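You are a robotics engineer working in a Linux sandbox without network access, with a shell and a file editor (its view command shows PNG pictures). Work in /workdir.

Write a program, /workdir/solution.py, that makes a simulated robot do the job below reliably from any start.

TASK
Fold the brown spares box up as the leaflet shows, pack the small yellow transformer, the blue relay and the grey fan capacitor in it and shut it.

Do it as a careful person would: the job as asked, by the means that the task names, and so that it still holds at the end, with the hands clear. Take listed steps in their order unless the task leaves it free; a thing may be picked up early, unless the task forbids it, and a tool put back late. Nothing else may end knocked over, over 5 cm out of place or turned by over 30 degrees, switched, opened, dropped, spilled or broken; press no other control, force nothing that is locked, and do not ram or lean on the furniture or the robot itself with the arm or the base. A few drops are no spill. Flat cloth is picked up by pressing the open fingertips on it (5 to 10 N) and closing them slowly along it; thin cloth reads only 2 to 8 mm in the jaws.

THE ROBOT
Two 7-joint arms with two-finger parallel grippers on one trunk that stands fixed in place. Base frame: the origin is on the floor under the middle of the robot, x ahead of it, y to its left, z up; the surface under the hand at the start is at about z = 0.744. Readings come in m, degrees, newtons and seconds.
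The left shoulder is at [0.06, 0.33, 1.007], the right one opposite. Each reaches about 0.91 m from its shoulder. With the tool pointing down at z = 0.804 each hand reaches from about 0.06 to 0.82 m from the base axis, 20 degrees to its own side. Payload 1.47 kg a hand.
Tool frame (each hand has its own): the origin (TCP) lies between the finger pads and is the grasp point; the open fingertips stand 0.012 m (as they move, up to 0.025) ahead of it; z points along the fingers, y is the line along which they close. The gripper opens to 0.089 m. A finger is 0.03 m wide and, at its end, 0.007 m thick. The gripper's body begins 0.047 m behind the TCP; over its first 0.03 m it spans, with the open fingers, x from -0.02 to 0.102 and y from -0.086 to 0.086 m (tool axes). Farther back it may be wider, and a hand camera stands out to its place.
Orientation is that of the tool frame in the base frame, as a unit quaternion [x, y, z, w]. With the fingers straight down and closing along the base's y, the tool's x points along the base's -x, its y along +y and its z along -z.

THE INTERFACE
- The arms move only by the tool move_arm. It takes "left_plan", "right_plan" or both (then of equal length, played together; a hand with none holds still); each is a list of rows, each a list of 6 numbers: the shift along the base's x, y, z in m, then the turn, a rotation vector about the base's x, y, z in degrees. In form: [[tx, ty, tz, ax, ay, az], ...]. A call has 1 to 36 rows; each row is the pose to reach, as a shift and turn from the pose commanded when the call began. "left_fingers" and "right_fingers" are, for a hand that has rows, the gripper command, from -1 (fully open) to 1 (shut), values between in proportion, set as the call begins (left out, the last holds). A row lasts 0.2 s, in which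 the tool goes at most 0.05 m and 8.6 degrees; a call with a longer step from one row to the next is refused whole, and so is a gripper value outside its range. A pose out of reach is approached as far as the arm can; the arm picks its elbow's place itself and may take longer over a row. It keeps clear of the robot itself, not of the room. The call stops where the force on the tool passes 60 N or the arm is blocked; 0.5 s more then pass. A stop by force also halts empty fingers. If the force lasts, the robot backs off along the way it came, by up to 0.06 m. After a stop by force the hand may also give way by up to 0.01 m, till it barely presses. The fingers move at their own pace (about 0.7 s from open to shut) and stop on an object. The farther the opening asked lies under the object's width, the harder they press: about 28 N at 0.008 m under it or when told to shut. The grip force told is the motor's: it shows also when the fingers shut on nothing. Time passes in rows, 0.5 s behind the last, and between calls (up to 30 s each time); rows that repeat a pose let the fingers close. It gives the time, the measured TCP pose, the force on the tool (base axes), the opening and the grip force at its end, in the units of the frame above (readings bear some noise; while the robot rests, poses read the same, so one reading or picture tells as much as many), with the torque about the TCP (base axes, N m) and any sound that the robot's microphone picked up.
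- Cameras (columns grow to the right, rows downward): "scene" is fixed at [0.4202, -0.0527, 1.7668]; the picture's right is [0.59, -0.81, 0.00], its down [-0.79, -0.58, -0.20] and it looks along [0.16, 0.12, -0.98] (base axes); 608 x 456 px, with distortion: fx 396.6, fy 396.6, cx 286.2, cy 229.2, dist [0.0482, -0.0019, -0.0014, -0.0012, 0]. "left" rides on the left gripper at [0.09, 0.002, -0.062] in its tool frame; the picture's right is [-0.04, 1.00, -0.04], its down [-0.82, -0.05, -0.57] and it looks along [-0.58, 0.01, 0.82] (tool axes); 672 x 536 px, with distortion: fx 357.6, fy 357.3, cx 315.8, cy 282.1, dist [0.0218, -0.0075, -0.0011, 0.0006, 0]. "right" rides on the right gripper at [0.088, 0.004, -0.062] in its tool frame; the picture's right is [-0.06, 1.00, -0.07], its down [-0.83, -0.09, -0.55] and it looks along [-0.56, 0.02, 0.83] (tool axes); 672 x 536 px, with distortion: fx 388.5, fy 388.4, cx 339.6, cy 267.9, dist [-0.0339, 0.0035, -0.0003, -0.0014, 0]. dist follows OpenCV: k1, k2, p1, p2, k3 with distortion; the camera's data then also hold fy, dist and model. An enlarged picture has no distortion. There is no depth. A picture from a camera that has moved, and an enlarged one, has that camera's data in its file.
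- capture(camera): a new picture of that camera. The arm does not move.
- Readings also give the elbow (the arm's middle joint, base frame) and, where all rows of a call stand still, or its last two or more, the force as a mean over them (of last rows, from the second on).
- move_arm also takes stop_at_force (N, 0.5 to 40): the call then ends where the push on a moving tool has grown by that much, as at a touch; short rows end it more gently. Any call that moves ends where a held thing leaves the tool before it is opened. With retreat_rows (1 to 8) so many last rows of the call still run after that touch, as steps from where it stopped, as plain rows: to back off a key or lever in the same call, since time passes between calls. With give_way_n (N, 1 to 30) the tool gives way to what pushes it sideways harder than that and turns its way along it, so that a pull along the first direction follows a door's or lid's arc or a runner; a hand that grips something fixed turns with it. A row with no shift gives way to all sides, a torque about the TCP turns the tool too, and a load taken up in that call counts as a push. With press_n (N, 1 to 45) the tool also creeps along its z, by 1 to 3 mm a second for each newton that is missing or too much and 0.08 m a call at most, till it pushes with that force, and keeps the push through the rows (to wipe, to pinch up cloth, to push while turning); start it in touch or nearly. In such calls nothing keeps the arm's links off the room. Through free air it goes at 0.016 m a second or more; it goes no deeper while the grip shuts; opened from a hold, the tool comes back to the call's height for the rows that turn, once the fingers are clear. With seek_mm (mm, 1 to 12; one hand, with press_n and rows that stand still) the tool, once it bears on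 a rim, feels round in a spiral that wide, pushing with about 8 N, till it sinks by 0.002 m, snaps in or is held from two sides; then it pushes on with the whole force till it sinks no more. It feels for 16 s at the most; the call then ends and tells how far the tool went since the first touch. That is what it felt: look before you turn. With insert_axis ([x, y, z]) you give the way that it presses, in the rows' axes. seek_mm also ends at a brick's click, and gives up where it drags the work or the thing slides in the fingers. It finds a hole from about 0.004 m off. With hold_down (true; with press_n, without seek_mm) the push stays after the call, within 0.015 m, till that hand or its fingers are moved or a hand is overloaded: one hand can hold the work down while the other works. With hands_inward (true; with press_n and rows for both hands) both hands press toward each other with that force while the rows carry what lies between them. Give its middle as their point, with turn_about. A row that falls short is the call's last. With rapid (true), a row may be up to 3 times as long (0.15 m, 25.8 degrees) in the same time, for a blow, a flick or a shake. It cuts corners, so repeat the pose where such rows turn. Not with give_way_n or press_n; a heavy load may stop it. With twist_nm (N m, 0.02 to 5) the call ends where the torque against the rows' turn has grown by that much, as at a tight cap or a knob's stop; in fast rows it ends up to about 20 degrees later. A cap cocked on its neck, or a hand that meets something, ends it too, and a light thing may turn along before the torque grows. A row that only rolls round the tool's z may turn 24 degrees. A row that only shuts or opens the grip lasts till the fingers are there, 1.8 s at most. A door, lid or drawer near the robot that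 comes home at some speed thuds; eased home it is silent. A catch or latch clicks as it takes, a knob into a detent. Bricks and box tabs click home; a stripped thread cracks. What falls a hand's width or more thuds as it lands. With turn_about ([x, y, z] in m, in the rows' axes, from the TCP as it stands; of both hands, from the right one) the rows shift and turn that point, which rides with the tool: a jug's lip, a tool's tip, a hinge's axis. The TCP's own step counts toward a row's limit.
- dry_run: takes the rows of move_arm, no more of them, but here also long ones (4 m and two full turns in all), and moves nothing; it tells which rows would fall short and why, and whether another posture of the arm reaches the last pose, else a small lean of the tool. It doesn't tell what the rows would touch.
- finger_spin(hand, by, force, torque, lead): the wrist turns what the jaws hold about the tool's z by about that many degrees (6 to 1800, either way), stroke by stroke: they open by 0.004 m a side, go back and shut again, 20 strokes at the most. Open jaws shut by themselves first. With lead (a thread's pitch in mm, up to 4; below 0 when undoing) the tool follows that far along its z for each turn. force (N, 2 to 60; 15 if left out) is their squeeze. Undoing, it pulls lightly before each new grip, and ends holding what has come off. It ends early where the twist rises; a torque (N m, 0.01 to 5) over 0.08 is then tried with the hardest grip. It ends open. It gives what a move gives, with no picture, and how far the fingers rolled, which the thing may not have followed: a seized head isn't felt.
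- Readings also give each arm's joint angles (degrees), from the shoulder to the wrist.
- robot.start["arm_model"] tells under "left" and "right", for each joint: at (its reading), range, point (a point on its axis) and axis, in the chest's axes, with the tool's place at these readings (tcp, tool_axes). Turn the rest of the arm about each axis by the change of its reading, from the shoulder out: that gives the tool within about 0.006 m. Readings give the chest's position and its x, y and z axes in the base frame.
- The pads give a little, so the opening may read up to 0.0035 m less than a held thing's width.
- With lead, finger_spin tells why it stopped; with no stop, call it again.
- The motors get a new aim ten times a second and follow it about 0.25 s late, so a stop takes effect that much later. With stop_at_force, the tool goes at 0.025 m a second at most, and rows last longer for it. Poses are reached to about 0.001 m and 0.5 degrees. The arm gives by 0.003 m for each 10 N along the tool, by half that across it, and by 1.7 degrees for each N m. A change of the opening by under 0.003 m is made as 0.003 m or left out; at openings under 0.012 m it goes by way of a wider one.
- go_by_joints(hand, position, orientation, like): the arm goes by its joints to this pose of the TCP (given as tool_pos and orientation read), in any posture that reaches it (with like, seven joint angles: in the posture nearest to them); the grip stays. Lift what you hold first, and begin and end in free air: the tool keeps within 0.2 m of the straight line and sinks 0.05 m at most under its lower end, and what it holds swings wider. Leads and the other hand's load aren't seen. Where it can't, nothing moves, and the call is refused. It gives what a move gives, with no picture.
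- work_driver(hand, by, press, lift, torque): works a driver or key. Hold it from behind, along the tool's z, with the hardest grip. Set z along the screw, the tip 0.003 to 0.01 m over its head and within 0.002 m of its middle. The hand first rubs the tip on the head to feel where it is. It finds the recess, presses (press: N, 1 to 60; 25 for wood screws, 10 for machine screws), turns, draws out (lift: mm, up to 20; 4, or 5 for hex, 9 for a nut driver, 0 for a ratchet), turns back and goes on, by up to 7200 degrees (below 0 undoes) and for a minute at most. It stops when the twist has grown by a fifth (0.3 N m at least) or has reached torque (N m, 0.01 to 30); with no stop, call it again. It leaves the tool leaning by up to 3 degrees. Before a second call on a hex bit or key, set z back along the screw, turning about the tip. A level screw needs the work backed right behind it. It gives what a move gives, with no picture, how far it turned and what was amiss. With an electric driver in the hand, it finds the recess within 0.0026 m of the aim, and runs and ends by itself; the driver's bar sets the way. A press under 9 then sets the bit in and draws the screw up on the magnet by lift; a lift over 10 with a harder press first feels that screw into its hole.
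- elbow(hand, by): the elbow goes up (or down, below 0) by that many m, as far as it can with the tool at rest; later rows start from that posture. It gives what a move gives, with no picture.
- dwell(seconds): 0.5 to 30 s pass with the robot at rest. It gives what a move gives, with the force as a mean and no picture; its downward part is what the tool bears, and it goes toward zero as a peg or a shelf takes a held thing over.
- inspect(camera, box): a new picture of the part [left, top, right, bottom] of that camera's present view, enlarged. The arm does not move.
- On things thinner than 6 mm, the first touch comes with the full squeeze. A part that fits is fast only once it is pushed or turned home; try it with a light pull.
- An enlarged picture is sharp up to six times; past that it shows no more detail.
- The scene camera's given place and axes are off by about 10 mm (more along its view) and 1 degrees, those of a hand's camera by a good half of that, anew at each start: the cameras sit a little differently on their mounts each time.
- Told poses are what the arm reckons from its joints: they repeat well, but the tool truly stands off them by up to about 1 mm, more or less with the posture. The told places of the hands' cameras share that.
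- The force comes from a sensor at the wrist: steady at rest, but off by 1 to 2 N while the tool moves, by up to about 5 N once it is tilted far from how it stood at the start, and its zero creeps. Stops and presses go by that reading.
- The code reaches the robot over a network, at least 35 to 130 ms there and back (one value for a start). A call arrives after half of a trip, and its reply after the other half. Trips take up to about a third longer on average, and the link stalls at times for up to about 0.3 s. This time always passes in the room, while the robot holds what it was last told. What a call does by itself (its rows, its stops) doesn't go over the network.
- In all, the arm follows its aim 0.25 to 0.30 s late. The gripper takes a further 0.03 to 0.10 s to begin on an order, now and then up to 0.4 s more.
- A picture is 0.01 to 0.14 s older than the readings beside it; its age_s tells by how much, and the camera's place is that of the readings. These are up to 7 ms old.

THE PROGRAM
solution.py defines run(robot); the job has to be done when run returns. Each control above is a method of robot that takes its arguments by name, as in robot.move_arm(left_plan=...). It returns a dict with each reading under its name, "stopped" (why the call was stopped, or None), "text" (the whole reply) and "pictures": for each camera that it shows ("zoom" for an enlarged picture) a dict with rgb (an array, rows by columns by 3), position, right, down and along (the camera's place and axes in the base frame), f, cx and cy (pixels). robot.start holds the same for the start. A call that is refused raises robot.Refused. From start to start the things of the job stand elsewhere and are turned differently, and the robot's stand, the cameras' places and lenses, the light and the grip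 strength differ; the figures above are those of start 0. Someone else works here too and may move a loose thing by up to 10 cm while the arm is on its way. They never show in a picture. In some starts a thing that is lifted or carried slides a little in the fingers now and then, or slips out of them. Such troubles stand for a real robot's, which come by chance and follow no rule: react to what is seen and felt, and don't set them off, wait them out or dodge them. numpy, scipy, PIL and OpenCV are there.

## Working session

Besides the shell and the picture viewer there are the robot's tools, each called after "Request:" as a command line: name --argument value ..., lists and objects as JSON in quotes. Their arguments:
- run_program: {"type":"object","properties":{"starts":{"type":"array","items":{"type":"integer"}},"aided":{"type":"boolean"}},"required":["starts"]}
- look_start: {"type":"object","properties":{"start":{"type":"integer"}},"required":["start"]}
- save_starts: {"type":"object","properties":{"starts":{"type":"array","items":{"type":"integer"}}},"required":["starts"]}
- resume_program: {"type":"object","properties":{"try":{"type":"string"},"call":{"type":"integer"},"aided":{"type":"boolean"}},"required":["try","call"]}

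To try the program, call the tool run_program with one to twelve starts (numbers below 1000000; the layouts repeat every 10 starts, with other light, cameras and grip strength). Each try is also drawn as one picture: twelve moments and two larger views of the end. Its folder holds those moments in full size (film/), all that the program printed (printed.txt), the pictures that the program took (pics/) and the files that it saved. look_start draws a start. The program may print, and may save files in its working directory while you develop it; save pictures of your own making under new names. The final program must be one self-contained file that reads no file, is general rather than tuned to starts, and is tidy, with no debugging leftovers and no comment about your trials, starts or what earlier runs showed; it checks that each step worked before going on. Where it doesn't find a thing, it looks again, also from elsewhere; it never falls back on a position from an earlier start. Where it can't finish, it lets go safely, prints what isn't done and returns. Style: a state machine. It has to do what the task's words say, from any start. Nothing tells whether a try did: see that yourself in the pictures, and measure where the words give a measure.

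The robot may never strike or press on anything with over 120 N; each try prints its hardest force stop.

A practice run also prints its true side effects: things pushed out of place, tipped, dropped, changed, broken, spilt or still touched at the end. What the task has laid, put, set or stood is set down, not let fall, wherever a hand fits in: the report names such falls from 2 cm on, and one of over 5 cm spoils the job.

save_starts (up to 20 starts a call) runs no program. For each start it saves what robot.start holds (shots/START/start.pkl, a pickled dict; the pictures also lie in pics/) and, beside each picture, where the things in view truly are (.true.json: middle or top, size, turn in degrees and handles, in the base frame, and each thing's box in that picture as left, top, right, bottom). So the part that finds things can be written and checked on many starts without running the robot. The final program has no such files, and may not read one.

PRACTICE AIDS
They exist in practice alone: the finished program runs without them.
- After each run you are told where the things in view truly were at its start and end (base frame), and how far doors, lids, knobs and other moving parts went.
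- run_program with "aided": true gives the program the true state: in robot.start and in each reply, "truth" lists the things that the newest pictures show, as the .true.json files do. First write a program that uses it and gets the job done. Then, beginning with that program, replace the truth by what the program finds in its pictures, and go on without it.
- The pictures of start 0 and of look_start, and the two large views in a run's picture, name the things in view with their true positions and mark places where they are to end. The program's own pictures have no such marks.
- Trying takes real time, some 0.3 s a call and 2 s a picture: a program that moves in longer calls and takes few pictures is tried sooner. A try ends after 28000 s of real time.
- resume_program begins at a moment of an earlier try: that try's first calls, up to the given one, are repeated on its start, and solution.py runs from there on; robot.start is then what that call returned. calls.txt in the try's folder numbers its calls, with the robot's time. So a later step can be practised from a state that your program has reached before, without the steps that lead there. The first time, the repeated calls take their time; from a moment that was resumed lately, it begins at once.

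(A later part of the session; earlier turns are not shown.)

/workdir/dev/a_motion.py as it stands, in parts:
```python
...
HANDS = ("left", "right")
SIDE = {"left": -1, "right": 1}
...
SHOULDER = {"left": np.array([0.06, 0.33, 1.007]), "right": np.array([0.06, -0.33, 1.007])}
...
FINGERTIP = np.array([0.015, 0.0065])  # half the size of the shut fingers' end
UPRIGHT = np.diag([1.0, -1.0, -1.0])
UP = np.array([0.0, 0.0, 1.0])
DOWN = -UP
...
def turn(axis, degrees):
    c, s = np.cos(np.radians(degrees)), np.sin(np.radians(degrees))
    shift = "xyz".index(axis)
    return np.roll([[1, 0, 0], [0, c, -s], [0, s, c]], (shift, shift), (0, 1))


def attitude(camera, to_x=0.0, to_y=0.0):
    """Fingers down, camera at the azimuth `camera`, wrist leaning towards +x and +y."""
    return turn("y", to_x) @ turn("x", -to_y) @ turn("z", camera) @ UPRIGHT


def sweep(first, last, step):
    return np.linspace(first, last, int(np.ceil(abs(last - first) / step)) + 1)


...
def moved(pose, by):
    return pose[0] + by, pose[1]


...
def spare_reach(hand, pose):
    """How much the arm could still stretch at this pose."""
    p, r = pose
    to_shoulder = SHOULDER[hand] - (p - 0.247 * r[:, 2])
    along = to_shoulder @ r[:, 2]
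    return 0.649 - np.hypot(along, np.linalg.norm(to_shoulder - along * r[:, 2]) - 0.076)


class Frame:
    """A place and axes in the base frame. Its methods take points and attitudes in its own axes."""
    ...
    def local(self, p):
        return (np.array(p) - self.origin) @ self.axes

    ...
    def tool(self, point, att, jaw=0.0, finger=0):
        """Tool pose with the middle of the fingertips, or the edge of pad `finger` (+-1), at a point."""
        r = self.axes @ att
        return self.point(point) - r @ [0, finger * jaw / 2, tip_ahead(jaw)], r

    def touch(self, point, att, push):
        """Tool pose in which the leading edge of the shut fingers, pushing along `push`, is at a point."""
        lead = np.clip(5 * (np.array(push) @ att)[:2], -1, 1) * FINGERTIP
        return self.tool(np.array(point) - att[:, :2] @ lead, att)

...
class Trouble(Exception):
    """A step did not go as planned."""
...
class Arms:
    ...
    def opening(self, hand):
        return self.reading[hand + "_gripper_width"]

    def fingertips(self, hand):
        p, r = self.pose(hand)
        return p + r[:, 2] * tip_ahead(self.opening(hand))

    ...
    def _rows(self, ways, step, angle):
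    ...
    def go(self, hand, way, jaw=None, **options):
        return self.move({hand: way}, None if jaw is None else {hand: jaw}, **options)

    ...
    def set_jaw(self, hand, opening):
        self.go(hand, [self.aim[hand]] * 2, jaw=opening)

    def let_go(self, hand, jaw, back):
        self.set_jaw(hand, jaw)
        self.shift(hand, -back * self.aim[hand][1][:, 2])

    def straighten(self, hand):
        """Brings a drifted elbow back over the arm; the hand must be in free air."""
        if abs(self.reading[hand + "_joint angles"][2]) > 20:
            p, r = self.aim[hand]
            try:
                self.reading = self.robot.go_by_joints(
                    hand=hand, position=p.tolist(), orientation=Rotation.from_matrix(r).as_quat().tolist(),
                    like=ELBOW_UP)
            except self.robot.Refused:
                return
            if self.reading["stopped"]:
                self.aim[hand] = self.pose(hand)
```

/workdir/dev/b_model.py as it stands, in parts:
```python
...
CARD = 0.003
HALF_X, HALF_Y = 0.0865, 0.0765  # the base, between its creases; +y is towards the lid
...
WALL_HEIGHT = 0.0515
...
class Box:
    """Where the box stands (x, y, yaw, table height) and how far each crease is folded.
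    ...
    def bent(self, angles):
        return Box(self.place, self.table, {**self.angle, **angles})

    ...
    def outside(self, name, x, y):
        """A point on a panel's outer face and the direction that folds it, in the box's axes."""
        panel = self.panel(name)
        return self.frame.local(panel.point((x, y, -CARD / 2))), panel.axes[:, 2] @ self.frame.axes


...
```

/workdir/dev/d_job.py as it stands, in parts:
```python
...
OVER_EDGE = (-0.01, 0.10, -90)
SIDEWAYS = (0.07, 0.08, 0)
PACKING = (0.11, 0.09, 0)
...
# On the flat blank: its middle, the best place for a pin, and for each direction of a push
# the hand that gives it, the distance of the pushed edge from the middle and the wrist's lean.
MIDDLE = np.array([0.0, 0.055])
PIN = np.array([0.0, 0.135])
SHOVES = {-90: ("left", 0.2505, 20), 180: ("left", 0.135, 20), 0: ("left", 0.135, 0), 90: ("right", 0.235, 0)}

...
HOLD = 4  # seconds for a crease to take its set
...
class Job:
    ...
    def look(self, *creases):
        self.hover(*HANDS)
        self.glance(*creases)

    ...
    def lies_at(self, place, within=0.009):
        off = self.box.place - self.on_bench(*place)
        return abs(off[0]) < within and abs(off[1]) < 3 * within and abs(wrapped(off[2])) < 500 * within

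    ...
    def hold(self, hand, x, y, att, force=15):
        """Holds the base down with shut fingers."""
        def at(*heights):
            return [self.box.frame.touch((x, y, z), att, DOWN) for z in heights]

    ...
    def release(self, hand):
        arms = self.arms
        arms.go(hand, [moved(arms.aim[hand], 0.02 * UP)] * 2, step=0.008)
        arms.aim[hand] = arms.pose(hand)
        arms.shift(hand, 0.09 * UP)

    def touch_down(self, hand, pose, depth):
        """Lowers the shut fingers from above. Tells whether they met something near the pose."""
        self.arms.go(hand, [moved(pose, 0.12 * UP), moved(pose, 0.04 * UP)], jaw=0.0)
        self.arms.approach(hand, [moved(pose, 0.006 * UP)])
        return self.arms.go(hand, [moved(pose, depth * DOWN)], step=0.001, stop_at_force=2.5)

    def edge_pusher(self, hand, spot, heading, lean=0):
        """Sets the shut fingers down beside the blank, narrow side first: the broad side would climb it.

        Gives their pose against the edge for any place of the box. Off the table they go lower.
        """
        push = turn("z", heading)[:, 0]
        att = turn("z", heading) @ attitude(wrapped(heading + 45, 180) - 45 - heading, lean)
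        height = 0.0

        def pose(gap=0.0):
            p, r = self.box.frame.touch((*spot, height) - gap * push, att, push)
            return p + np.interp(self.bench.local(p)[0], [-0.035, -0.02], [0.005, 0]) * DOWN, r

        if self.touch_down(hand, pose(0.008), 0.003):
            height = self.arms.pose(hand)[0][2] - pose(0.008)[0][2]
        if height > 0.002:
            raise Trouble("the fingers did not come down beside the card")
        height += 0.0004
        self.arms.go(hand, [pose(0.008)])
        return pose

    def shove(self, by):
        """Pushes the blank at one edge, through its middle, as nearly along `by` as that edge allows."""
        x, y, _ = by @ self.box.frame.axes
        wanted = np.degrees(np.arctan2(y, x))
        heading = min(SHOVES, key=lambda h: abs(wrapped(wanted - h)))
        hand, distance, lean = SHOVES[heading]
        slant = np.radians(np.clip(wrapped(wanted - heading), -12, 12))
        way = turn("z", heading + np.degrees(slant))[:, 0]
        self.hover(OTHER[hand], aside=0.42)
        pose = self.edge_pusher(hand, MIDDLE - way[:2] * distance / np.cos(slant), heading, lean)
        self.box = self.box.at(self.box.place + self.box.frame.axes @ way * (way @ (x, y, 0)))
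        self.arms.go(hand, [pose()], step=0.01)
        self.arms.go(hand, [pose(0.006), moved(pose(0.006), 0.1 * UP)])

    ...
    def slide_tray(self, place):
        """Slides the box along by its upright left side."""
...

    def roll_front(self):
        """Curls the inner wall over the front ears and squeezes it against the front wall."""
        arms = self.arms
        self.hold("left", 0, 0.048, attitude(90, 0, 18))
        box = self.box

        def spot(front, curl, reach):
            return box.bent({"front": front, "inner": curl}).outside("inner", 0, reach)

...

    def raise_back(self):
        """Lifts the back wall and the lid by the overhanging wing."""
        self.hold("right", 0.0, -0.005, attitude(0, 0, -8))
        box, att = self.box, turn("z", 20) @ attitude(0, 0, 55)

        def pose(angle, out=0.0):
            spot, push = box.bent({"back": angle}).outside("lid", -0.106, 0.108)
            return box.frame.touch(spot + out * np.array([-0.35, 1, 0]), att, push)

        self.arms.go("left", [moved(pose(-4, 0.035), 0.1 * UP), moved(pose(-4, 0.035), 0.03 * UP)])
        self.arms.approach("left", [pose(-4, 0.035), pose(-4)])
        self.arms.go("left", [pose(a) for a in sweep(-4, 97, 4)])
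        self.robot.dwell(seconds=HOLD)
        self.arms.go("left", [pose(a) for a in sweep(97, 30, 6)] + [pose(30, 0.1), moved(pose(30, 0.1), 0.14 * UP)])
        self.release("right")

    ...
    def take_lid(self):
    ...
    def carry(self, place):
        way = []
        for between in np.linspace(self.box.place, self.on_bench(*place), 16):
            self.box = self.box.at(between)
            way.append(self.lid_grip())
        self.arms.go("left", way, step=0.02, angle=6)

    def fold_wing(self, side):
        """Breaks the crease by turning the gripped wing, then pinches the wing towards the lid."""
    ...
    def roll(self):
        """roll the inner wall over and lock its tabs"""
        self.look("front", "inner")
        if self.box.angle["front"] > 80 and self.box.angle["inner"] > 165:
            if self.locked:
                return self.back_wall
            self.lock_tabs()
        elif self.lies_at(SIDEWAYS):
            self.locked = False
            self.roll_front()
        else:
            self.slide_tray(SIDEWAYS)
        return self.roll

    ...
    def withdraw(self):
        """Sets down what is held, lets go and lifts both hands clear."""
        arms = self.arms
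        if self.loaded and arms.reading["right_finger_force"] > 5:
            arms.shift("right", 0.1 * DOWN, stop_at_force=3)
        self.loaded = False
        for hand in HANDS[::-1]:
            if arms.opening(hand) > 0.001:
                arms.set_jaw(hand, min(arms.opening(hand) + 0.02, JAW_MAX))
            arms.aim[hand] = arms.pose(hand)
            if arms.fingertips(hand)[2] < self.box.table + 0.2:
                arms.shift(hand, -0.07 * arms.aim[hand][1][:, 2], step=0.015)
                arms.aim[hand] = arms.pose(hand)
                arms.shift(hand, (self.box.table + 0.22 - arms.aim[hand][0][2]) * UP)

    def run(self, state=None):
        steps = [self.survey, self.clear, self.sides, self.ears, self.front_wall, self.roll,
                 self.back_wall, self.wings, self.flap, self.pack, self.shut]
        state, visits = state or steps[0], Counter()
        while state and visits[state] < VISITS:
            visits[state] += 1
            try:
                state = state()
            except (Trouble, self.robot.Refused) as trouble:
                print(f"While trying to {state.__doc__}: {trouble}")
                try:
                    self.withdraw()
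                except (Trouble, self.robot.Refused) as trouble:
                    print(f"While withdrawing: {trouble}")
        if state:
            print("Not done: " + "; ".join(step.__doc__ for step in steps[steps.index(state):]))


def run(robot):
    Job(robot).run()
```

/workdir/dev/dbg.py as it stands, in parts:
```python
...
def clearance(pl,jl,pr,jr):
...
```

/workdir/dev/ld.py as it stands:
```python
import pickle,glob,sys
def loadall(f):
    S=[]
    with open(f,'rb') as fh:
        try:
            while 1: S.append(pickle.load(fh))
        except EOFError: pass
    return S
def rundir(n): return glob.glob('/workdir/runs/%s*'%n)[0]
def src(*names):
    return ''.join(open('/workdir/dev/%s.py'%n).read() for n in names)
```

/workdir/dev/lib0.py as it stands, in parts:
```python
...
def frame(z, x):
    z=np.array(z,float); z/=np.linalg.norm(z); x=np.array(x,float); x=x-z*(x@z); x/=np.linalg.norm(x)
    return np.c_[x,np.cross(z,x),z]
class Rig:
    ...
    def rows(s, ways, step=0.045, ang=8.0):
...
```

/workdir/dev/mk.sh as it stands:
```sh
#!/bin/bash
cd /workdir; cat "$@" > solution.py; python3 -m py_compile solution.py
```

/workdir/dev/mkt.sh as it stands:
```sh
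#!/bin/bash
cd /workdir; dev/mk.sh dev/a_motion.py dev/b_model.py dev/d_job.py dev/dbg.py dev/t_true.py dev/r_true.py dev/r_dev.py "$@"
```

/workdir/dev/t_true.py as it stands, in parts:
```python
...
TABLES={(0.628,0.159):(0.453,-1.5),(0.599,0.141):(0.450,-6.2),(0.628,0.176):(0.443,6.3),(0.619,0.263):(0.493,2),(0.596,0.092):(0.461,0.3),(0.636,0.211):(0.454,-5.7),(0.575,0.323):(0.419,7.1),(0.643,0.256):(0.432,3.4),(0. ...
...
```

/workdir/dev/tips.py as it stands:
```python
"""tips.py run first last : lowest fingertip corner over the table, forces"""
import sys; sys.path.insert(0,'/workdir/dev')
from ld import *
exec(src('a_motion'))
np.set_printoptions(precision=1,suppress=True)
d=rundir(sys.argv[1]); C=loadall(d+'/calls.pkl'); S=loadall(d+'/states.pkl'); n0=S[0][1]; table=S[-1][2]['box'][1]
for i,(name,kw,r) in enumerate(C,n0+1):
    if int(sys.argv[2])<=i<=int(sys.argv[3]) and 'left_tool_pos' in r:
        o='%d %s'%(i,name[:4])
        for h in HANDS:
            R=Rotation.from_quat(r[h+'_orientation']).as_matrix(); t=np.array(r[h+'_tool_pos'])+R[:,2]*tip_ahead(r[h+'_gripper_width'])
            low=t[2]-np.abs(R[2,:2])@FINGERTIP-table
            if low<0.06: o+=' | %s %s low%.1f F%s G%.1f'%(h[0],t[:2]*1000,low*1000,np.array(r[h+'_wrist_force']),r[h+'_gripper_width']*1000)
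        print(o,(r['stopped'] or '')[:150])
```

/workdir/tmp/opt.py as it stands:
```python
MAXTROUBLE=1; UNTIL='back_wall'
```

Request:
resume_program --try "043_start9" --call 270 --aided true

```text
start 9: the program ran to its end; ended at 566 s after 45 calls; force stops 0; side effects: none; picture: runs/051_start9/film.png
truly, at the start (base frame, m): brown spares box middle [0.629, 0.14, 0.744], turned -2.0 degrees; small yellow transformer middle [0.785, 0.085, 0.753], turned 30.0 degrees; brown spares box inside top [0.629, 0.142, 0.745], turned -2.0 degrees; blue relay middle [0.76, -0.1, 0.753], turned 154.0 degrees; grey fan capacitor middle [0.653, -0.186, 0.752], turned -82.0 degrees; brown spares box left back ear middle [0.522, 0.244, 0.744], turned to 0.0 degrees (shut 90.0, open 0.0); brown spares box left side middle [0.518, 0.144, 0.744], turned to -0.0 degrees (shut 90.0, open 0.0); brown spares box left lid wing middle [0.535, 0.343, 0.744], turned to 0.0 degrees (shut 90.0, open 0.0); brown spares box left front ear middle [0.514, 0.042, 0.744], turned to -0.0 degrees (shut 90.0, open 0.0); brown spares box back wall middle [0.632, 0.241, 0.744], turned to -0.0 degrees (shut 90.0, open 0.0); brown spares box lid middle [0.636, 0.336, 0.744], turned to 0.0 degrees (shut 90.0, open 0.0); brown spares box front wall middle [0.625, 0.039, 0.744], turned to -0.0 degrees (shut 90.0, open 0.0)
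truly, at the end (base frame, m): brown spares box middle [0.559, 0.077, 0.744], turned -10.0 degrees; small yellow transformer middle [0.539, -0.297, 0.753], turned -6.0 degrees; brown spares box inside top [0.559, 0.078, 0.745], turned -10.0 degrees; blue relay middle [0.532, -0.372, 0.753], turned 174.0 degrees; grey fan capacitor middle [0.523, -0.448, 0.752], turned -96.0 degrees; brown spares box wall top middle [0.546, 0.004, 0.792], turned to 81.0 degrees (shut 90.0, open 0.0); brown spares box left back ear middle [0.513, 0.159, 0.768], turned to 90.6 degrees (shut 90.0, open 0.0); brown spares box front wall middle [0.545, 0.001, 0.768], turned to 89.5 degrees (shut 90.0, open 0.0); brown spares box inner wall middle [0.546, 0.008, 0.769], turned to 98.0 degrees (shut 90.0, open 0.0); brown spares box left front ear middle [0.489, 0.014, 0.768], turned to 89.6 degrees (shut 90.0, open 0.0); brown spares box right front ear middle [0.602, -0.006, 0.768], turned to 89.6 degrees (shut 90.0, open 0.0); brown spares box left lid wing middle [0.495, 0.291, 0.744], turned to 0.0 degrees (shut 90.0, open 0.0); brown spares box lid middle [0.593, 0.27, 0.744], turned to 0.0 degrees (shut 90.0, open 0.0); brown spares box back wall middle [0.576, 0.176, 0.744], turned to -0.0 degrees (shut 90.0, open 0.0); brown spares box right back ear middle [0.63, 0.138, 0.767], turned to 91.0 degrees (shut 90.0, open 0.0); brown spares box left side middle [0.474, 0.092, 0.768], turned to 90.3 degrees (shut 90.0, open 0.0)
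truly, parts that move: brown spares box left back ear turns from 90 (shut) to 0 (open) degrees: 0 at the start, -69.6 to 157 on the way, 90.6 at the end; brown spares box left side turns from 90 (shut) to 0 (open) degrees: -0 at the start, -0 to 158.2 on the way, 90.3 at the end; brown spares box left lid wing turns from 90 (shut) to 0 (open) degrees: 0 at the start, 0 to 0.1 on the way, 0 at the end; brown spares box left front ear turns from 90 (shut) to 0 (open) degrees: -0 at the start, -69.6 to 153.5 on the way, 89.6 at the end; brown spares box back wall turns from 90 (shut) to 0 (open) degrees: -0 at the start, -1.1 to -0 on the way, -0 at the end; brown spares box lid turns from 90 (shut) to 0 (open) degrees: 0 at the start, -0.2 to 0 on the way, 0 at the end; brown spares box front wall turns from 90 (shut) to 0 (open) degrees: -0 at the start, -1.1 to 90.6 on the way, 89.5 at the end; brown spares box lid flap turns from 90 (shut) to 0 (open) degrees: 0 at the start, 0 to 0 on the way, 0 at the end
```

```bash
cd /workdir; tail -n +20 runs/051*/log.txt | cut -c1-150
```

```text
289 moveR t527 WT86 Fl(-2.4,1.8,15.3) Fr(1.0,-2.8,3.3)
290 moveR t528 WT97 IW9 Fl(-2.3,1.7,14.8) Fr(2.2,-0.9,3.6)
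291 moveR t530 WT98 IW17 Fl(-2.2,1.5,14.6) Fr(0.7,-0.8,5.6)
292 moveR t531 IW28 box(557,75,744)y-10t0 Fl(-2.3,1.4,14.7) Fr(2.1,0.8,5.7) STOP row 4 (right hand): the held thing left the tool; the commanded pose 
293 moveR t532 WT99 IW35 Fl(-2.3,1.3,14.7) Fr(3.7,2.2,4.6) Gr35.4/2N
294 moveR t534 WT98 IW54 Fl(-2.0,1.0,14.5) Fr(1.3,0.1,5.5)
295 moveR t535 FW89 WT88 IW75 box(558,75,744)y-10t0 Fl(-1.9,1.0,14.4) Fr(-0.8,-2.1,5.9) Gr21.8/28N
296 moveR t538 FW90 WT58 IW112 box(557,74,744)y-10t0 Fl(-1.5,0.2,14.2) Fr(3.0,1.8,3.5) Gr16.0/28N
297 moveR t540 FW89 WT78 IW88 Fl(-1.6,-0.2,14.1) Fr(-0.1,0.4,2.2)
298 moveR t541 FW90 WT71 IW109 box(558,74,744)y-10t0 Fl(-1.4,-0.1,14.0) Fr(-1.5,-1.6,2.4) Gr9.2/28N
299 moveL t543 box(558,77,744)y-10t0 Gr9.2/28N
300 moveL t544 Gr9.2/27N
301 dwel t548 Gr9.2/28N
302 moveR t551 WT76 IW103 box(558,76,744)y-10t0
303 moveR t552
== roll at call 303
304 moveLR t555
305 go_b t556
306 go_b t558
307 capt t-1
308 capt t-1
309 moveR t560
310 moveR t562 WT81 IW98 box(559,77,744)y-10t0 Fr(0.9,-0.3,2.0) STOP row 10 (right hand): the force on the tool changed by as much as was  heard:click
311 moveR t564
== roll at call 311
312 moveLR t565
313 go_b t566
314 capt t-1
315 capt t-1
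== back_wall at call 315
== GAVE UP
```

```bash
cd /workdir; grep -h heard runs/0[345]*/log.txt | sed -E 's/ .*heard/ heard/' | tr '\n' ';'; python3 - <<'E'
s=open('dev/d_job.py').read()
a=s.index('    def roll_front(self):'); b=s.index('    def raise_back(self):')
s=s[:a]+'''    def on_inner_wall(self, front, curl, reach):
        return self.box.bent({"front": front, "inner": curl}).outside("inner", 0, reach)

    def start_curl(self):
        """Stands the front wall against the ears and bends the inner wall level over them."""
        def pose(front, curl, back=0.0, up=0.0):
            point, push = self.on_inner_wall(front, curl, 0.03)
            return self.box.frame.touch(point + [0, -back, up], attitude(0, 0, -55 + curl / 3), push)

        self.hold("left", 0, 0.048, attitude(90, 0, 18))
        self.arms.go("right", [pose(25, 0, 0.035, 0.09), pose(25, 0, 0.035), pose(25, 0)])
        way = [pose(a, np.interp(a, [50, 90], [0, 50])) for a in sweep(25, 90, 6)]
        way += [pose(90, curl) for curl in sweep(55, 92, 6)]
        self.arms.go("right", way)
        self.robot.dwell(seconds=HOLD)
        self.arms.go("right", way[:4:-2] + [pose(45, 30, 0.025), pose(45, 30, 0.04, 0.06)])
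        self.release("left")

    def roll_front(self):
        """Curls the inner wall down over the ears and squeezes it against the front wall."""
        def jaw(curl):
            return 0.0095 + 0.066 * np.cos(np.radians(max(curl, 90) / 2))

        def wrap(front, curl, back=0.0):
            point, push = self.on_inner_wall(front, curl, 0.033)
            att = attitude(0, 0, -min(45, 180 - front - curl / 2))
            return self.box.frame.tool(point - back * push, att, jaw(curl), finger=-1)

        def squeeze(gap, lean):
            return self.box.frame.tool((0, -HALF_Y - CARD / 2, 0.012), attitude(0, 0, lean), gap, finger=1)

        arms, first = self.arms, (self.box.angle["front"] - 7, self.box.angle["inner"] - 12)
        upright = 90, max(65, first[1])
        self.hold("left", 0, 0.048, attitude(90, 0, 18))
        arms.go("right", [moved(wrap(*first, 0.035), 0.06 * UP), wrap(*first, 0.035)], jaw=jaw(first[1]))
        arms.go("right", [wrap(*a) for a in np.linspace(first, upright, 10)], step=0.01)
        for curl in sweep(upright[1], 135, 15):
            arms.go("right", [wrap(90, curl + 15)] * 3, jaw=jaw(curl), step=0.004, angle=4)
        # The tabs scrape over the base. Rocking the shut jaws outward draws the inner wall up off it.
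        gap = 0.024
        for _ in range(6):
            arms.go("right", [squeeze(gap, 0)] * 3, jaw=gap + 0.006, angle=4)
            arms.set_jaw("right", 0)
            if arms.opening("right") < 0.011:
                break
            arms.go("right", [squeeze(arms.opening("right") - 0.003, -12)] * 4, angle=2)
            gap = arms.opening("right")
        arms.go("right", [squeeze(arms.opening("right"), 0)])
        self.release("left")
        self.robot.dwell(seconds=HOLD)
        squeezed = 0.006 < arms.opening("right") < 0.011
        arms.let_go("right", 0.06, 0.07)
        if not squeezed:
            raise Trouble("the inner wall did not come down against the front wall")

    def lock_tabs(self):
        """Presses the rolled wall down over each tab, so that it clicks into its slot."""
        pressed = []
        for x in (-0.047, 0.047):
            top = self.box.frame.tool((x, -0.070, WALL_HEIGHT), UPRIGHT)
            self.arms.go("right", [moved(top, 0.04 * UP), moved(top, 0.01 * UP)], step=0.025)
            pressed.append(self.arms.go("right", [moved(top, 0.016 * DOWN)], step=0.002, stop_at_force=14))
            self.arms.go("right", [moved(top, 0.04 * UP)])
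        self.locked = all(pressed)

'''+s[b:]
s=s.replace('''        elif self.lies_at(SIDEWAYS):
            self.locked = False
            self.roll_front()
        else:
            self.slide_tray(SIDEWAYS)
''','''        elif not self.lies_at(SIDEWAYS):
            self.slide_tray(SIDEWAYS)
        elif self.box.angle["inner"] < 25:
            self.start_curl()
        else:
            self.locked = False
            self.roll_front()
''')
open('dev/d_job.py','w').write(s)
E
dev/mkt.sh
```

```text
287 heard:click, click;305 heard:click, click;310 heard:click, click;
```

Request:
run_program --starts '[1,4,6,9]' --aided true

```text
start 1: the program ran to its end; ended at 160 s after 111 calls; force stops 0; side effects: none; picture: runs/052_start1/film.png
truly, at the start (base frame, m): brown spares box middle [0.599, 0.141, 0.751], turned 17.0 degrees; small yellow transformer middle [0.513, -0.128, 0.762], turned -59.0 degrees; brown spares box inside top [0.598, 0.143, 0.752], turned 17.0 degrees; blue relay middle [0.691, -0.077, 0.76], turned -148.0 degrees; grey fan capacitor middle [0.635, -0.163, 0.76], turned 164.0 degrees; brown spares box left back ear middle [0.464, 0.204, 0.751], turned to 0.0 degrees (shut 90.0, open 0.0); brown spares box left front ear middle [0.523, 0.011, 0.751], turned to -0.0 degrees (shut 90.0, open 0.0); brown spares box left lid wing middle [0.445, 0.302, 0.751], turned to 0.0 degrees (shut 90.0, open 0.0); brown spares box left side middle [0.493, 0.109, 0.751], turned to 0.0 degrees (shut 90.0, open 0.0); brown spares box back wall middle [0.569, 0.237, 0.751], turned to -0.0 degrees (shut 90.0, open 0.0); brown spares box lid middle [0.541, 0.329, 0.751], turned to -0.0 degrees (shut 90.0, open 0.0);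 brown spares box inner wall middle [0.645, -0.007, 0.751], turned to -0.0 degrees (shut 90.0, open 0.0); brown spares box wall top middle [0.637, 0.019, 0.751], turned to -0.0 degrees (shut 90.0, open 0.0); brown spares box lid flap middle [0.515, 0.416, 0.751], turned to 0.0 degrees (shut 90.0, open 0.0); brown spares box front wall middle [0.629, 0.045, 0.751], turned to -0.0 degrees (shut 90.0, open 0.0); brown spares box right back ear middle [0.675, 0.269, 0.751], turned to 0.0 degrees (shut 90.0, open 0.0)
truly, at the end (base frame, m): brown spares box middle [0.632, -0.045, 0.751], turned 17.0 degrees; small yellow transformer middle [0.499, -0.372, 0.762], turned -6.0 degrees; brown spares box inside top [0.632, -0.043, 0.752], turned 17.0 degrees; blue relay middle [0.508, -0.298, 0.76], turned 174.0 degrees; grey fan capacitor middle [0.491, -0.447, 0.76], turned 84.0 degrees; brown spares box right front ear middle [0.767, -0.111, 0.751], turned to 0.0 degrees (shut 90.0, open 0.0); brown spares box front wall middle [0.661, -0.141, 0.751], turned to 0.0 degrees (shut 90.0, open 0.0); brown spares box right side middle [0.738, -0.013, 0.751], turned to 0.0 degrees (shut 90.0, open 0.0); brown spares box wall top middle [0.669, -0.167, 0.751], turned to -0.0 degrees (shut 90.0, open 0.0); brown spares box inner wall middle [0.677, -0.193, 0.751], turned to -0.0 degrees (shut 90.0, open 0.0); brown spares box lid middle [0.576, 0.143, 0.751], turned to 0.0 degrees (shut 90.0, open 0.0); brown spares box back wall middle [0.603, 0.052, 0.751], turned to -0.0 degrees (shut 90.0, open 0.0); brown spares box right lid wing middle [0.671, 0.175, 0.751], turned to 0.0 degrees (shut 90.0, open 0.0); brown spares box right back ear middle [0.709, 0.083, 0.751], turned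 to 0.0 degrees (shut 90.0, open 0.0); brown spares box left lid wing middle [0.479, 0.118, 0.751], turned to -0.0 degrees (shut 90.0, open 0.0); brown spares box lid flap middle [0.55, 0.231, 0.751], turned to -0.0 degrees (shut 90.0, open 0.0)
truly, parts that move: brown spares box left back ear turns from 90 (shut) to 0 (open) degrees: 0 at the start, 0 to 0 on the way, 0 at the end; brown spares box left front ear turns from 90 (shut) to 0 (open) degrees: -0 at the start, -0 to -0 on the way, 0 at the end; brown spares box left lid wing turns from 90 (shut) to 0 (open) degrees: 0 at the start, 0 to 0 on the way, -0 at the end; brown spares box left side turns from 90 (shut) to 0 (open) degrees: 0 at the start, 0 to 0 on the way, 0 at the end; brown spares box back wall turns from 90 (shut) to 0 (open) degrees: -0 at the start, -0 to -0 on the way, -0 at the end; brown spares box lid turns from 90 (shut) to 0 (open) degrees: -0 at the start, -0 to -0 on the way, 0 at the end; brown spares box inner wall turns from 90 (shut) to 0 (open) degrees: -0 at the start, -0 to -0 on the way, -0 at the end; brown spares box wall top turns from 90 (shut) to 0 (open) degrees: -0 at the start, -0 to -0 on the way, -0 at the end

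start 4: the program ran to its end; ended at 159 s after 109 calls; force stops 0; side effects: none; picture: runs/052_start4/film.png
truly, at the start (base frame, m): brown spares box middle [0.596, 0.092, 0.748], turned -48.0 degrees; small yellow transformer middle [0.779, -0.122, 0.757], turned -68.0 degrees; brown spares box inside top [0.597, 0.093, 0.749], turned -48.0 degrees; blue relay middle [0.617, -0.178, 0.757], turned 161.0 degrees; grey fan capacitor middle [0.707, -0.16, 0.756], turned -54.0 degrees; brown spares box left front ear middle [0.446, 0.106, 0.748], turned to -0.0 degrees (shut 90.0, open 0.0); brown spares box left side middle [0.522, 0.174, 0.748], turned to 0.0 degrees (shut 90.0, open 0.0); brown spares box front wall middle [0.521, 0.025, 0.748], turned to -0.0 degrees (shut 90.0, open 0.0); brown spares box wall top middle [0.5, 0.006, 0.748], turned to -0.0 degrees (shut 90.0, open 0.0); brown spares box inner wall middle [0.48, -0.011, 0.748], turned to -0.0 degrees (shut 90.0, open 0.0); brown spares box left back ear middle [0.597, 0.241, 0.748], turned to 0.0 degrees (shut 90.0, open 0.0); brown spares box back wall middle [0.671, 0.159, 0.748], turned to -0.0 degrees (shut 90.0, open 0.0); brown spares box right front ear middle [0.593, -0.059, 0.748], turned to -0.0 degrees (shut 90.0, open 0.0); brown spares box right side middle [0.669, 0.009, 0.748], turned to 0.0 degrees (shut 90.0, open 0.0); brown spares box left lid wing middle [0.678, 0.299, 0.748], turned to 0.0 degrees (shut 90.0, open 0.0); brown spares box right back ear middle [0.744, 0.076, 0.748], turned to 0.0 degrees (shut 90.0, open 0.0)
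truly, at the end (base frame, m): brown spares box middle [0.596, 0.092, 0.748], turned -48.0 degrees; small yellow transformer middle [0.552, -0.288, 0.757], turned -89.0 degrees; brown spares box inside top [0.597, 0.093, 0.749], turned -48.0 degrees; blue relay middle [0.554, -0.439, 0.757], turned -179.0 degrees; grey fan capacitor middle [0.553, -0.365, 0.756], turned -89.0 degrees; brown spares box lid flap middle [0.81, 0.283, 0.748], turned to 0.0 degrees (shut 90.0, open 0.0); brown spares box lid middle [0.742, 0.222, 0.748], turned to -0.0 degrees (shut 90.0, open 0.0); brown spares box right lid wing middle [0.811, 0.149, 0.748], turned to 0.0 degrees (shut 90.0, open 0.0); brown spares box left lid wing middle [0.678, 0.299, 0.748], turned to 0.0 degrees (shut 90.0, open 0.0); leaflet middle [0.991, 0.142, 0.879], turned -85.0 degrees; brown spares box back wall middle [0.671, 0.159, 0.748], turned to -0.0 degrees (shut 90.0, open 0.0); brown spares box right back ear middle [0.744, 0.076, 0.748], turned to 0.0 degrees (shut 90.0, open 0.0); brown spares box left back ear middle [0.597, 0.241, 0.748], turned to 0.0 degrees (shut 90.0, open 0.0); brown spares box right side middle [0.669, 0.009, 0.748], turned to -0.0 degrees (shut 90.0, open 0.0); brown spares box left side middle [0.522, 0.174, 0.748], turned to 0.0 degrees (shut 90.0, open 0.0); brown spares box right front ear middle [0.593, -0.059, 0.748], turned to -0.0 degrees (shut 90.0, open 0.0)
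truly, parts that move: brown spares box left front ear turns from 90 (shut) to 0 (open) degrees: -0 at the start, -0 to -0 on the way, -0 at the end; brown spares box left side turns from 90 (shut) to 0 (open) degrees: 0 at the start, 0 to 0 on the way, 0 at the end; brown spares box front wall turns from 90 (shut) to 0 (open) degrees: -0 at the start, -0 to -0 on the way, -0 at the end; brown spares box wall top turns from 90 (shut) to 0 (open) degrees: -0 at the start, -0 to -0 on the way, -0 at the end; brown spares box inner wall turns from 90 (shut) to 0 (open) degrees: -0 at the start, -0 to -0 on the way, 0 at the end; brown spares box left back ear turns from 90 (shut) to 0 (open) degrees: 0 at the start, 0 to 0 on the way, 0 at the end; brown spares box back wall turns from 90 (shut) to 0 (open) degrees: -0 at the start, -0 to -0 on the way, -0 at the end; brown spares box right front ear turns from 90 (shut) to 0 (open) degrees: -0 at the start, -0 to -0 on the way, -0 at the end

start 6: the program ran to its end; ended at 167 s after 111 calls; force stops 0; side effects: none; picture: runs/052_start6/film.png
truly, at the start (base frame, m): brown spares box middle [0.575, 0.323, 0.733], turned 13.0 degrees; small yellow transformer middle [0.492, 0.037, 0.743], turned 130.0 degrees; brown spares box inside top [0.574, 0.324, 0.735], turned 13.0 degrees; blue relay middle [0.709, -0.012, 0.742], turned -70.0 degrees; grey fan capacitor middle [0.503, 0.106, 0.741], turned -33.0 degrees; brown spares box left back ear middle [0.445, 0.396, 0.733], turned to 0.0 degrees (shut 90.0, open 0.0); brown spares box left side middle [0.467, 0.298, 0.733], turned to 0.0 degrees (shut 90.0, open 0.0); brown spares box left front ear middle [0.489, 0.198, 0.733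], turned to -0.0 degrees (shut 90.0, open 0.0); brown spares box left lid wing middle [0.433, 0.495, 0.733], turned to 0.0 degrees (shut 90.0, open 0.0); brown spares box inner wall middle [0.609, 0.171, 0.733], turned to 0.0 degrees (shut 90.0, open 0.0); brown spares box back wall middle [0.553, 0.421, 0.733], turned to -0.0 degrees (shut 90.0, open 0.0); brown spares box wall top middle [0.603, 0.198, 0.733], turned to -0.0 degrees (shut 90.0, open 0.0); brown spares box lid middle [0.532, 0.514, 0.733], turned to 0.0 degrees (shut 90.0, open 0.0); brown spares box front wall middle [0.597, 0.224, 0.733], turned to -0.0 degrees (shut 90.0, open 0.0); brown spares box lid flap middle [0.512, 0.603, 0.733], turned to 0.0 degrees (shut 90.0, open 0.0); brown spares box right back ear middle [0.66, 0.445, 0.733], turned to 0.0 degrees (shut 90.0, open 0.0)
truly, at the end (base frame, m): brown spares box middle [0.588, -0.017, 0.733], turned 9.0 degrees; small yellow transformer middle [0.553, -0.351, 0.743], turned -173.0 degrees; brown spares box inside top [0.588, -0.015, 0.735], turned 9.0 degrees; blue relay middle [0.564, -0.426, 0.742], turned -83.0 degrees; grey fan capacitor middle [0.545, -0.276, 0.741], turned -83.0 degrees; brown spares box right front ear middle [0.714, -0.1, 0.733], turned to 0.0 degrees (shut 90.0, open 0.0); brown spares box right side middle [0.697, 0.001, 0.733], turned to -0.0 degrees (shut 90.0, open 0.0); brown spares box front wall middle [0.604, -0.116, 0.733], turned to -0.0 degrees (shut 90.0, open 0.0); brown spares box wall top middle [0.609, -0.143, 0.733], turned to 0.0 degrees (shut 90.0, open 0.0); brown spares box inner wall middle [0.613, -0.17, 0.733], turned to 0.0 degrees (shut 90.0, open 0.0); beige wash basket middle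 [0.935, -0.091, 0.762], turned 47.0 degrees; brown spares box lid middle [0.556, 0.177, 0.733], turned to 0.0 degrees (shut 90.0, open 0.0); brown spares box back wall middle [0.572, 0.083, 0.733], turned to -0.0 degrees (shut 90.0, open 0.0); brown spares box right back ear middle [0.681, 0.1, 0.733], turned to 0.0 degrees (shut 90.0, open 0.0); brown spares box left lid wing middle [0.457, 0.164, 0.733], turned to 0.0 degrees (shut 90.0, open 0.0); brown spares box left back ear middle [0.463, 0.064, 0.733], turned to 0.0 degrees (shut 90.0, open 0.0)
truly, parts that move: brown spares box left back ear turns from 90 (shut) to 0 (open) degrees: 0 at the start, 0 to 0 on the way, 0 at the end; brown spares box left side turns from 90 (shut) to 0 (open) degrees: 0 at the start, 0 to 0 on the way, -0 at the end; brown spares box left front ear turns from 90 (shut) to 0 (open) degrees: -0 at the start, -0 to -0 on the way, 0 at the end; brown spares box left lid wing turns from 90 (shut) to 0 (open) degrees: 0 at the start, 0 to 0 on the way, 0 at the end; brown spares box inner wall turns from 90 (shut) to 0 (open) degrees: 0 at the start, 0 to 0 on the way, 0 at the end; brown spares box back wall turns from 90 (shut) to 0 (open) degrees: -0 at the start, -0 to -0 on the way, -0 at the end; brown spares box wall top turns from 90 (shut) to 0 (open) degrees: -0 at the start, -0 to -0 on the way, 0 at the end; brown spares box lid turns from 90 (shut) to 0 (open) degrees: 0 at the start, 0 to 0 on the way, 0 at the end

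start 9: the program ran to its end; ended at 174 s after 111 calls; force stops 0; side effects: none; picture: runs/052_start9/film.png
truly, at the start (base frame, m): brown spares box middle [0.629, 0.14, 0.744], turned -2.0 degrees; small yellow transformer middle [0.785, 0.085, 0.753], turned 30.0 degrees; brown spares box inside top [0.629, 0.142, 0.745], turned -2.0 degrees; blue relay middle [0.76, -0.1, 0.753], turned 154.0 degrees; grey fan capacitor middle [0.653, -0.186, 0.752], turned -82.0 degrees; brown spares box left back ear middle [0.522, 0.244, 0.744], turned to 0.0 degrees (shut 90.0, open 0.0); brown spares box left side middle [0.518, 0.144, 0.744], turned to -0.0 degrees (shut 90.0, open 0.0); brown spares box left lid wing middle [0.535, 0.343, 0.744], turned to 0.0 degrees (shut 90.0, open 0.0); brown spares box left front ear middle [0.514, 0.042, 0.744], turned to -0.0 degrees (shut 90.0, open 0.0); brown spares box back wall middle [0.632, 0.241, 0.744], turned to -0.0 degrees (shut 90.0, open 0.0); brown spares box lid middle [0.636, 0.336, 0.744], turned to 0.0 degrees (shut 90.0, open 0.0); brown spares box front wall middle [0.625, 0.039, 0.744], turned to -0.0 degrees (shut 90.0, open 0.0)
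truly, at the end (base frame, m): brown spares box middle [0.614, -0.053, 0.744], turned -2.0 degrees; small yellow transformer middle [0.538, -0.297, 0.753], turned -6.0 degrees; brown spares box inside top [0.615, -0.051, 0.745], turned -2.0 degrees; blue relay middle [0.532, -0.372, 0.753], turned 174.0 degrees; grey fan capacitor middle [0.522, -0.447, 0.752], turned -96.0 degrees; brown spares box right front ear middle [0.721, -0.159, 0.744], turned to -0.0 degrees (shut 90.0, open 0.0); brown spares box right side middle [0.725, -0.056, 0.744], turned to 0.0 degrees (shut 90.0, open 0.0); brown spares box front wall middle [0.611, -0.153, 0.744], turned to -0.0 degrees (shut 90.0, open 0.0); brown spares box wall top middle [0.61, -0.181, 0.744], turned to 0.0 degrees (shut 90.0, open 0.0); brown spares box inner wall middle [0.609, -0.208, 0.744], turned to 0.0 degrees (shut 90.0, open 0.0); brown spares box lid middle [0.621, 0.144, 0.744], turned to 0.0 degrees (shut 90.0, open 0.0); brown spares box left lid wing middle [0.521, 0.15, 0.744], turned to 0.0 degrees (shut 90.0, open 0.0); brown spares box right back ear middle [0.728, 0.044, 0.744], turned to 0.0 degrees (shut 90.0, open 0.0); brown spares box back wall middle [0.618, 0.048, 0.744], turned to -0.0 degrees (shut 90.0, open 0.0); brown spares box left back ear middle [0.508, 0.051, 0.744], turned to 0.0 degrees (shut 90.0, open 0.0); brown spares box lid flap middle [0.625, 0.234, 0.744], turned to -0.0 degrees (shut 90.0, open 0.0)
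truly, parts that move: brown spares box left back ear turns from 90 (shut) to 0 (open) degrees: 0 at the start, 0 to 0 on the way, 0 at the end; brown spares box left side turns from 90 (shut) to 0 (open) degrees: -0 at the start, -0 to -0 on the way, 0 at the end; brown spares box left lid wing turns from 90 (shut) to 0 (open) degrees: 0 at the start, 0 to 0 on the way, 0 at the end; brown spares box left front ear turns from 90 (shut) to 0 (open) degrees: -0 at the start, -0 to -0 on the way, -0 at the end; brown spares box back wall turns from 90 (shut) to 0 (open) degrees: -0 at the start, -0 to -0 on the way, -0 at the end; brown spares box lid turns from 90 (shut) to 0 (open) degrees: 0 at the start, 0 to 0 on the way, 0 at the end; brown spares box front wall turns from 90 (shut) to 0 (open) degrees: -0 at the start, -0 to -0 on the way, -0 at the end; brown spares box lid flap turns from 90 (shut) to 0 (open) degrees: 0 at the start, 0 to 0 on the way, -0 at the end
```

```bash
cd /workdir; python3 dev/s.py 052 | cut -c1-130 | awk '/JOINTS/{if(j++%6)next}1'
```

```text
##### 052_start1 111 160.3 s move_arm
    TABLE 0.749833187260358 [0.749, 0.752]
survey@0 box(600,141,751)y17t0 
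clear@13  
clear@55  
clear@73  
clear@91  
sides@92 box(632,-45,751)y17t0 
    106 SHORT r row 6 (row 6: the arm is stretched; short by 0.02 m and 2.0 degrees)
    PRINT While trying to fold the sides up: a pose is out of reach
    107 SHORT r row 2 (row 2: the arm is stretched; short by 0.014 m and 0.0 degrees)
    PRINT While withdrawing: a pose is out of reach
sides@102  
    111 SHORT r row 6 (row 6: the arm is stretched; short by 0.021 m and 2.0 degrees)
    PRINT While trying to fold the sides up: a pose is out of reach
sides@107  
GAVE UP  
##### 052_start4 109 158.9 s move_arm
    TABLE 0.7465335755244115 [0.746, 0.749]
survey@0 box(596,92,748)y-48t0 
clear@13  
clear@54  
clear@71  
clear@89  
    95 SHORT l row 17 (row 17: the arm is stretched; short by 0.01 m and 4.0 degrees)
    PRINT While trying to fold the sides up: a pose is out of reach
sides@90  
    102 SHORT l row 17 (row 17: the arm is stretched; short by 0.016 m and 7.0 degrees)
    PRINT While trying to fold the sides up: a pose is out of reach
sides@97  
    109 SHORT l row 17 (row 17: the arm is stretched; short by 0.018 m and 8.0 degrees)
    PRINT While trying to fold the sides up: a pose is out of reach
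sides@104  
GAVE UP  
##### 052_start6 111 167.0 s move_arm
    TABLE 0.7319331387267809 [0.732, 0.735]
survey@0 box(575,323,733)y13t0 
clear@13  
clear@54  
clear@72  
clear@90  
sides@91 box(588,-17,733)y9t0 
    106 SHORT r row 7 (row 7: the arm is stretched; short by 0.02 m and 2.0 degrees)
    PRINT While trying to fold the sides up: a pose is out of reach
    107 SHORT r row 2 (row 2: the arm is stretched; short by 0.008 m and 0.0 degrees)
    PRINT While withdrawing: a pose is out of reach
sides@102  
    111 SHORT r row 7 (row 7: the arm is stretched; short by 0.018 m and 2.0 degrees)
    PRINT While trying to fold the sides up: a pose is out of reach
sides@107  
GAVE UP  
##### 052_start9 111 174.4 s move_arm
    TABLE 0.7422330901930099 [0.742, 0.745]
survey@0 box(629,140,744)y-2t0 
clear@13  
clear@54  
clear@72  
clear@90  
sides@91 box(614,-53,744)y-2t0 
    106 SHORT r row 6 (row 6: the arm is stretched; short by 0.013 m and 2.0 degrees)
    PRINT While trying to fold the sides up: a pose is out of reach
    107 SHORT r row 2 (row 2: the arm is stretched; short by 0.014 m and 0.0 degrees)
    PRINT While withdrawing: a pose is out of reach
sides@102  
    111 SHORT r row 6 (row 6: the arm is stretched; short by 0.012 m and 1.0 degrees)
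    PRINT While trying to fold the sides up: a pose is out of reach
sides@107  
GAVE UP  
```

```bash
cd /workdir; python3 - <<'E'
s=open('dev/d_job.py').read()
a=s.index('    def edge_pusher('); b=s.index('        if self.touch_down(hand, pose(0.008)')
s=s[:a]+'''    def edge_pusher(self, hand, spot, heading):
        """Sets the shut fingers down beside the blank, narrow side first: the broad side would climb it.

        Gives their pose against the edge as the box goes along. Far out they lean, off the table they sink.
        """
        push, camera = turn("z", heading)[:, 0], 180 if heading else 0
        height = 0.0

        def pose(gap=0.0):
            behind = self.bench.local(self.box.frame.point((*spot, 0) - FINGERTIP[0] * push))[0]
            att = turn("z", heading) @ attitude(camera, np.interp(behind, [0, 0.1, 0.3, 0.38], [0, 15, 20, 35]))
            z = height - np.interp(behind, [-0.035, -0.02], [0.005, 0])
            return self.box.frame.touch((*spot, z) - gap * push, att, push)

'''+s[b:]
s=s.replace("hand, distance, lean = SHOVES","hand, distance = SHOVES").replace("np.cos(slant), heading, lean)","np.cos(slant), heading)")
s=s.replace('''        self.box = self.box.at(self.box.place + self.box.frame.axes @ way * (way @ (x, y, 0)))
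        self.arms.go(hand, [pose()], step=0.01)
''','''        poses, start = [], self.box.place
        for gone in sweep(0, way @ (x, y, 0), 0.01):
            self.box = self.box.at(start + gone * self.box.frame.axes @ way)
            poses.append(pose())
        self.arms.go(hand, poses)
''')
s=s.replace('''# the hand that gives it, the distance of the pushed edge from the middle and the wrist's lean.''','''# the hand that gives it and the distance of the pushed edge from the middle.''')
s=s.replace('''SHOVES = {-90: ("left", 0.2505, 20), 180: ("left", 0.135, 20), 0: ("left", 0.135, 0), 90: ("right", 0.235, 0)}''','''SHOVES = {-90: ("left", 0.2505), 180: ("left", 0.135), 0: ("left", 0.135), 90: ("right", 0.235)}''')
s=s.replace("[moved(pose, 0.12 * UP), moved(pose, 0.04 * UP)], jaw=0.0)","[moved(pose, 0.09 * UP), moved(pose, 0.04 * UP)], jaw=0.0)")
a=s.index('            arms.aim[hand] = arms.pose(hand)\n            if arms.fingertips(hand)[2]'); b=s.index('    def run(self, state=None)')
s=s[:a]+'''            if arms.fingertips(hand)[2] < self.box.table + 0.2:
                arms.retreat(hand, -0.07 * arms.aim[hand][1][:, 2])
                arms.retreat(hand, (self.box.table + 0.22 - arms.aim[hand][0][2]) * UP)

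'''+s[b:]
open('dev/d_job.py','w').write(s)
s=open('dev/a_motion.py').read()
s=s.replace('''    def straighten(self, hand):''','''    def retreat(self, hand, by):
        """Shifts the hand from where it really is, drawing it in if the arm would be stretched."""
        self.aim[hand] = self.pose(hand)
        pose = moved(self.aim[hand], by)
        missing = max(0.0, 0.01 - spare_reach(hand, pose))
        self.go(hand, [moved(pose, 1.5 * missing * (SHOULDER[hand] - pose[0]))], step=0.02)

    def straighten(self, hand):''')
open('dev/a_motion.py','w').write(s)
E
cat > dev/dry.py <<'E'
"""offline reach / clearance check of all steps with ideal outcomes"""
import sys; sys.path.insert(0,'/workdir/dev')
from ld import *
exec(src('a_motion','b_model','d_job','dbg','t_true'))
YAW=[2,17,-23,-31,-48,0,13,-4,-33,-2]
class FA(Arms):
    def __init__(s): s.aim={h:(np.array([0.5,-0.2*SIDE[h],1.0]),UPRIGHT) for h in HANDS}; s.j=dict(left=0,right=0); s.reset()
    def reset(s): s.sp=dict(left=1,right=1); s.cl=(1,); s.xmin=1
    def pose(s,h): return s.aim[h]
    def opening(s,h): return s.fake
    def straighten(s,h): pass
    def move(s,ways,jaws=None,step=0.04,angle=8.0,carrying=False,**o):
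        s.j.update(jaws or {}); rows=s._rows(ways,max(step,0.01),angle)
        for i in range(len(next(iter(rows.values())))):
            for h in rows: s.aim[h]=rows[h][i]; s.sp[h]=min(s.sp[h],spare_reach(h,s.aim[h]))
            if i%2==0: s.cl=min(s.cl,clearance(s.aim['left'],s.j['left'],s.aim['right'],s.j['right']))
        return o.get('stop_at_force',6)!=6
class R:
    def dwell(s,**k): pass
def go(place,x,a):
    j=Job.__new__(Job); j.robot=R(); j.arms=FA(); j.arms.fake=0.003; j.box=Box(place,0.742); j.bench=Frame((x,0,0.742),turn('z',a)); j.bends={}; j.glance=lambda *a:None; out=[]
    def step(n,f,*args):
        j.look(); j.arms.reset(); f(*args); j.look(); A=j.arms
        bad=['%s%d'%(h[0],A.sp[h]*1000) for h in HANDS if A.sp[h]<0.012]+(['near%d%s'%(A.cl[0]*1000,A.cl[1:])] if A.cl[0]<0.002 else [])
        if bad or n=='edge': out.append(n+':'+','.join(bad))
    for k in range(6):
        if j.lies_at(OVER_EDGE): break
        step('edge',j.to_edge)
    if len(sys.argv)>1:
        for h in HANDS: step('side',j.fold_side,h); j.box=j.box.bent({h+' side':90,h+' front ear':-35,h+' back ear':-35})
        for h in HANDS: step('ears',j.fold_ears,h,[h+' front ear',h+' back ear'])
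        step('front',j.raise_front); step('slide',j.slide_tray,SIDEWAYS); step('curl',j.start_curl); j.box=j.box.bent(dict(front=52,inner=42)); j.arms.fake=0.009
        step('roll',j.roll_front); j.arms.fake=0.003; step('lock',j.lock_tabs); step('back',j.raise_back); j.box=j.box.bent(dict(back=42))
        step('wings',lambda:(j.take_lid(),j.fold_wing('right'),j.fold_wing('left'),j.carry(PACKING))); step('flap',j.fold_flap); j.box=j.box.bent(dict(flap=55)); step('shut',j.shut_lid)
    return out
for n,(k,(x,a)) in enumerate(TABLES.items()): print(n,go((*k,YAW[n]),x,a))
E
python3 dev/dry.py all
```

```text
0 ['edge:', 'edge:']
1 ['edge:', 'edge:']
2 ['edge:', 'edge:']
3 ['edge:', 'edge:']
4 ['edge:', 'edge:']
5 ['edge:', 'edge:']
6 ['edge:', 'edge:']
7 ['edge:', 'edge:']
8 ['edge:', 'edge:']
9 ['edge:', 'edge:']
```

```bash
cd /workdir; dev/mkt.sh
```

```text
(no output)
```

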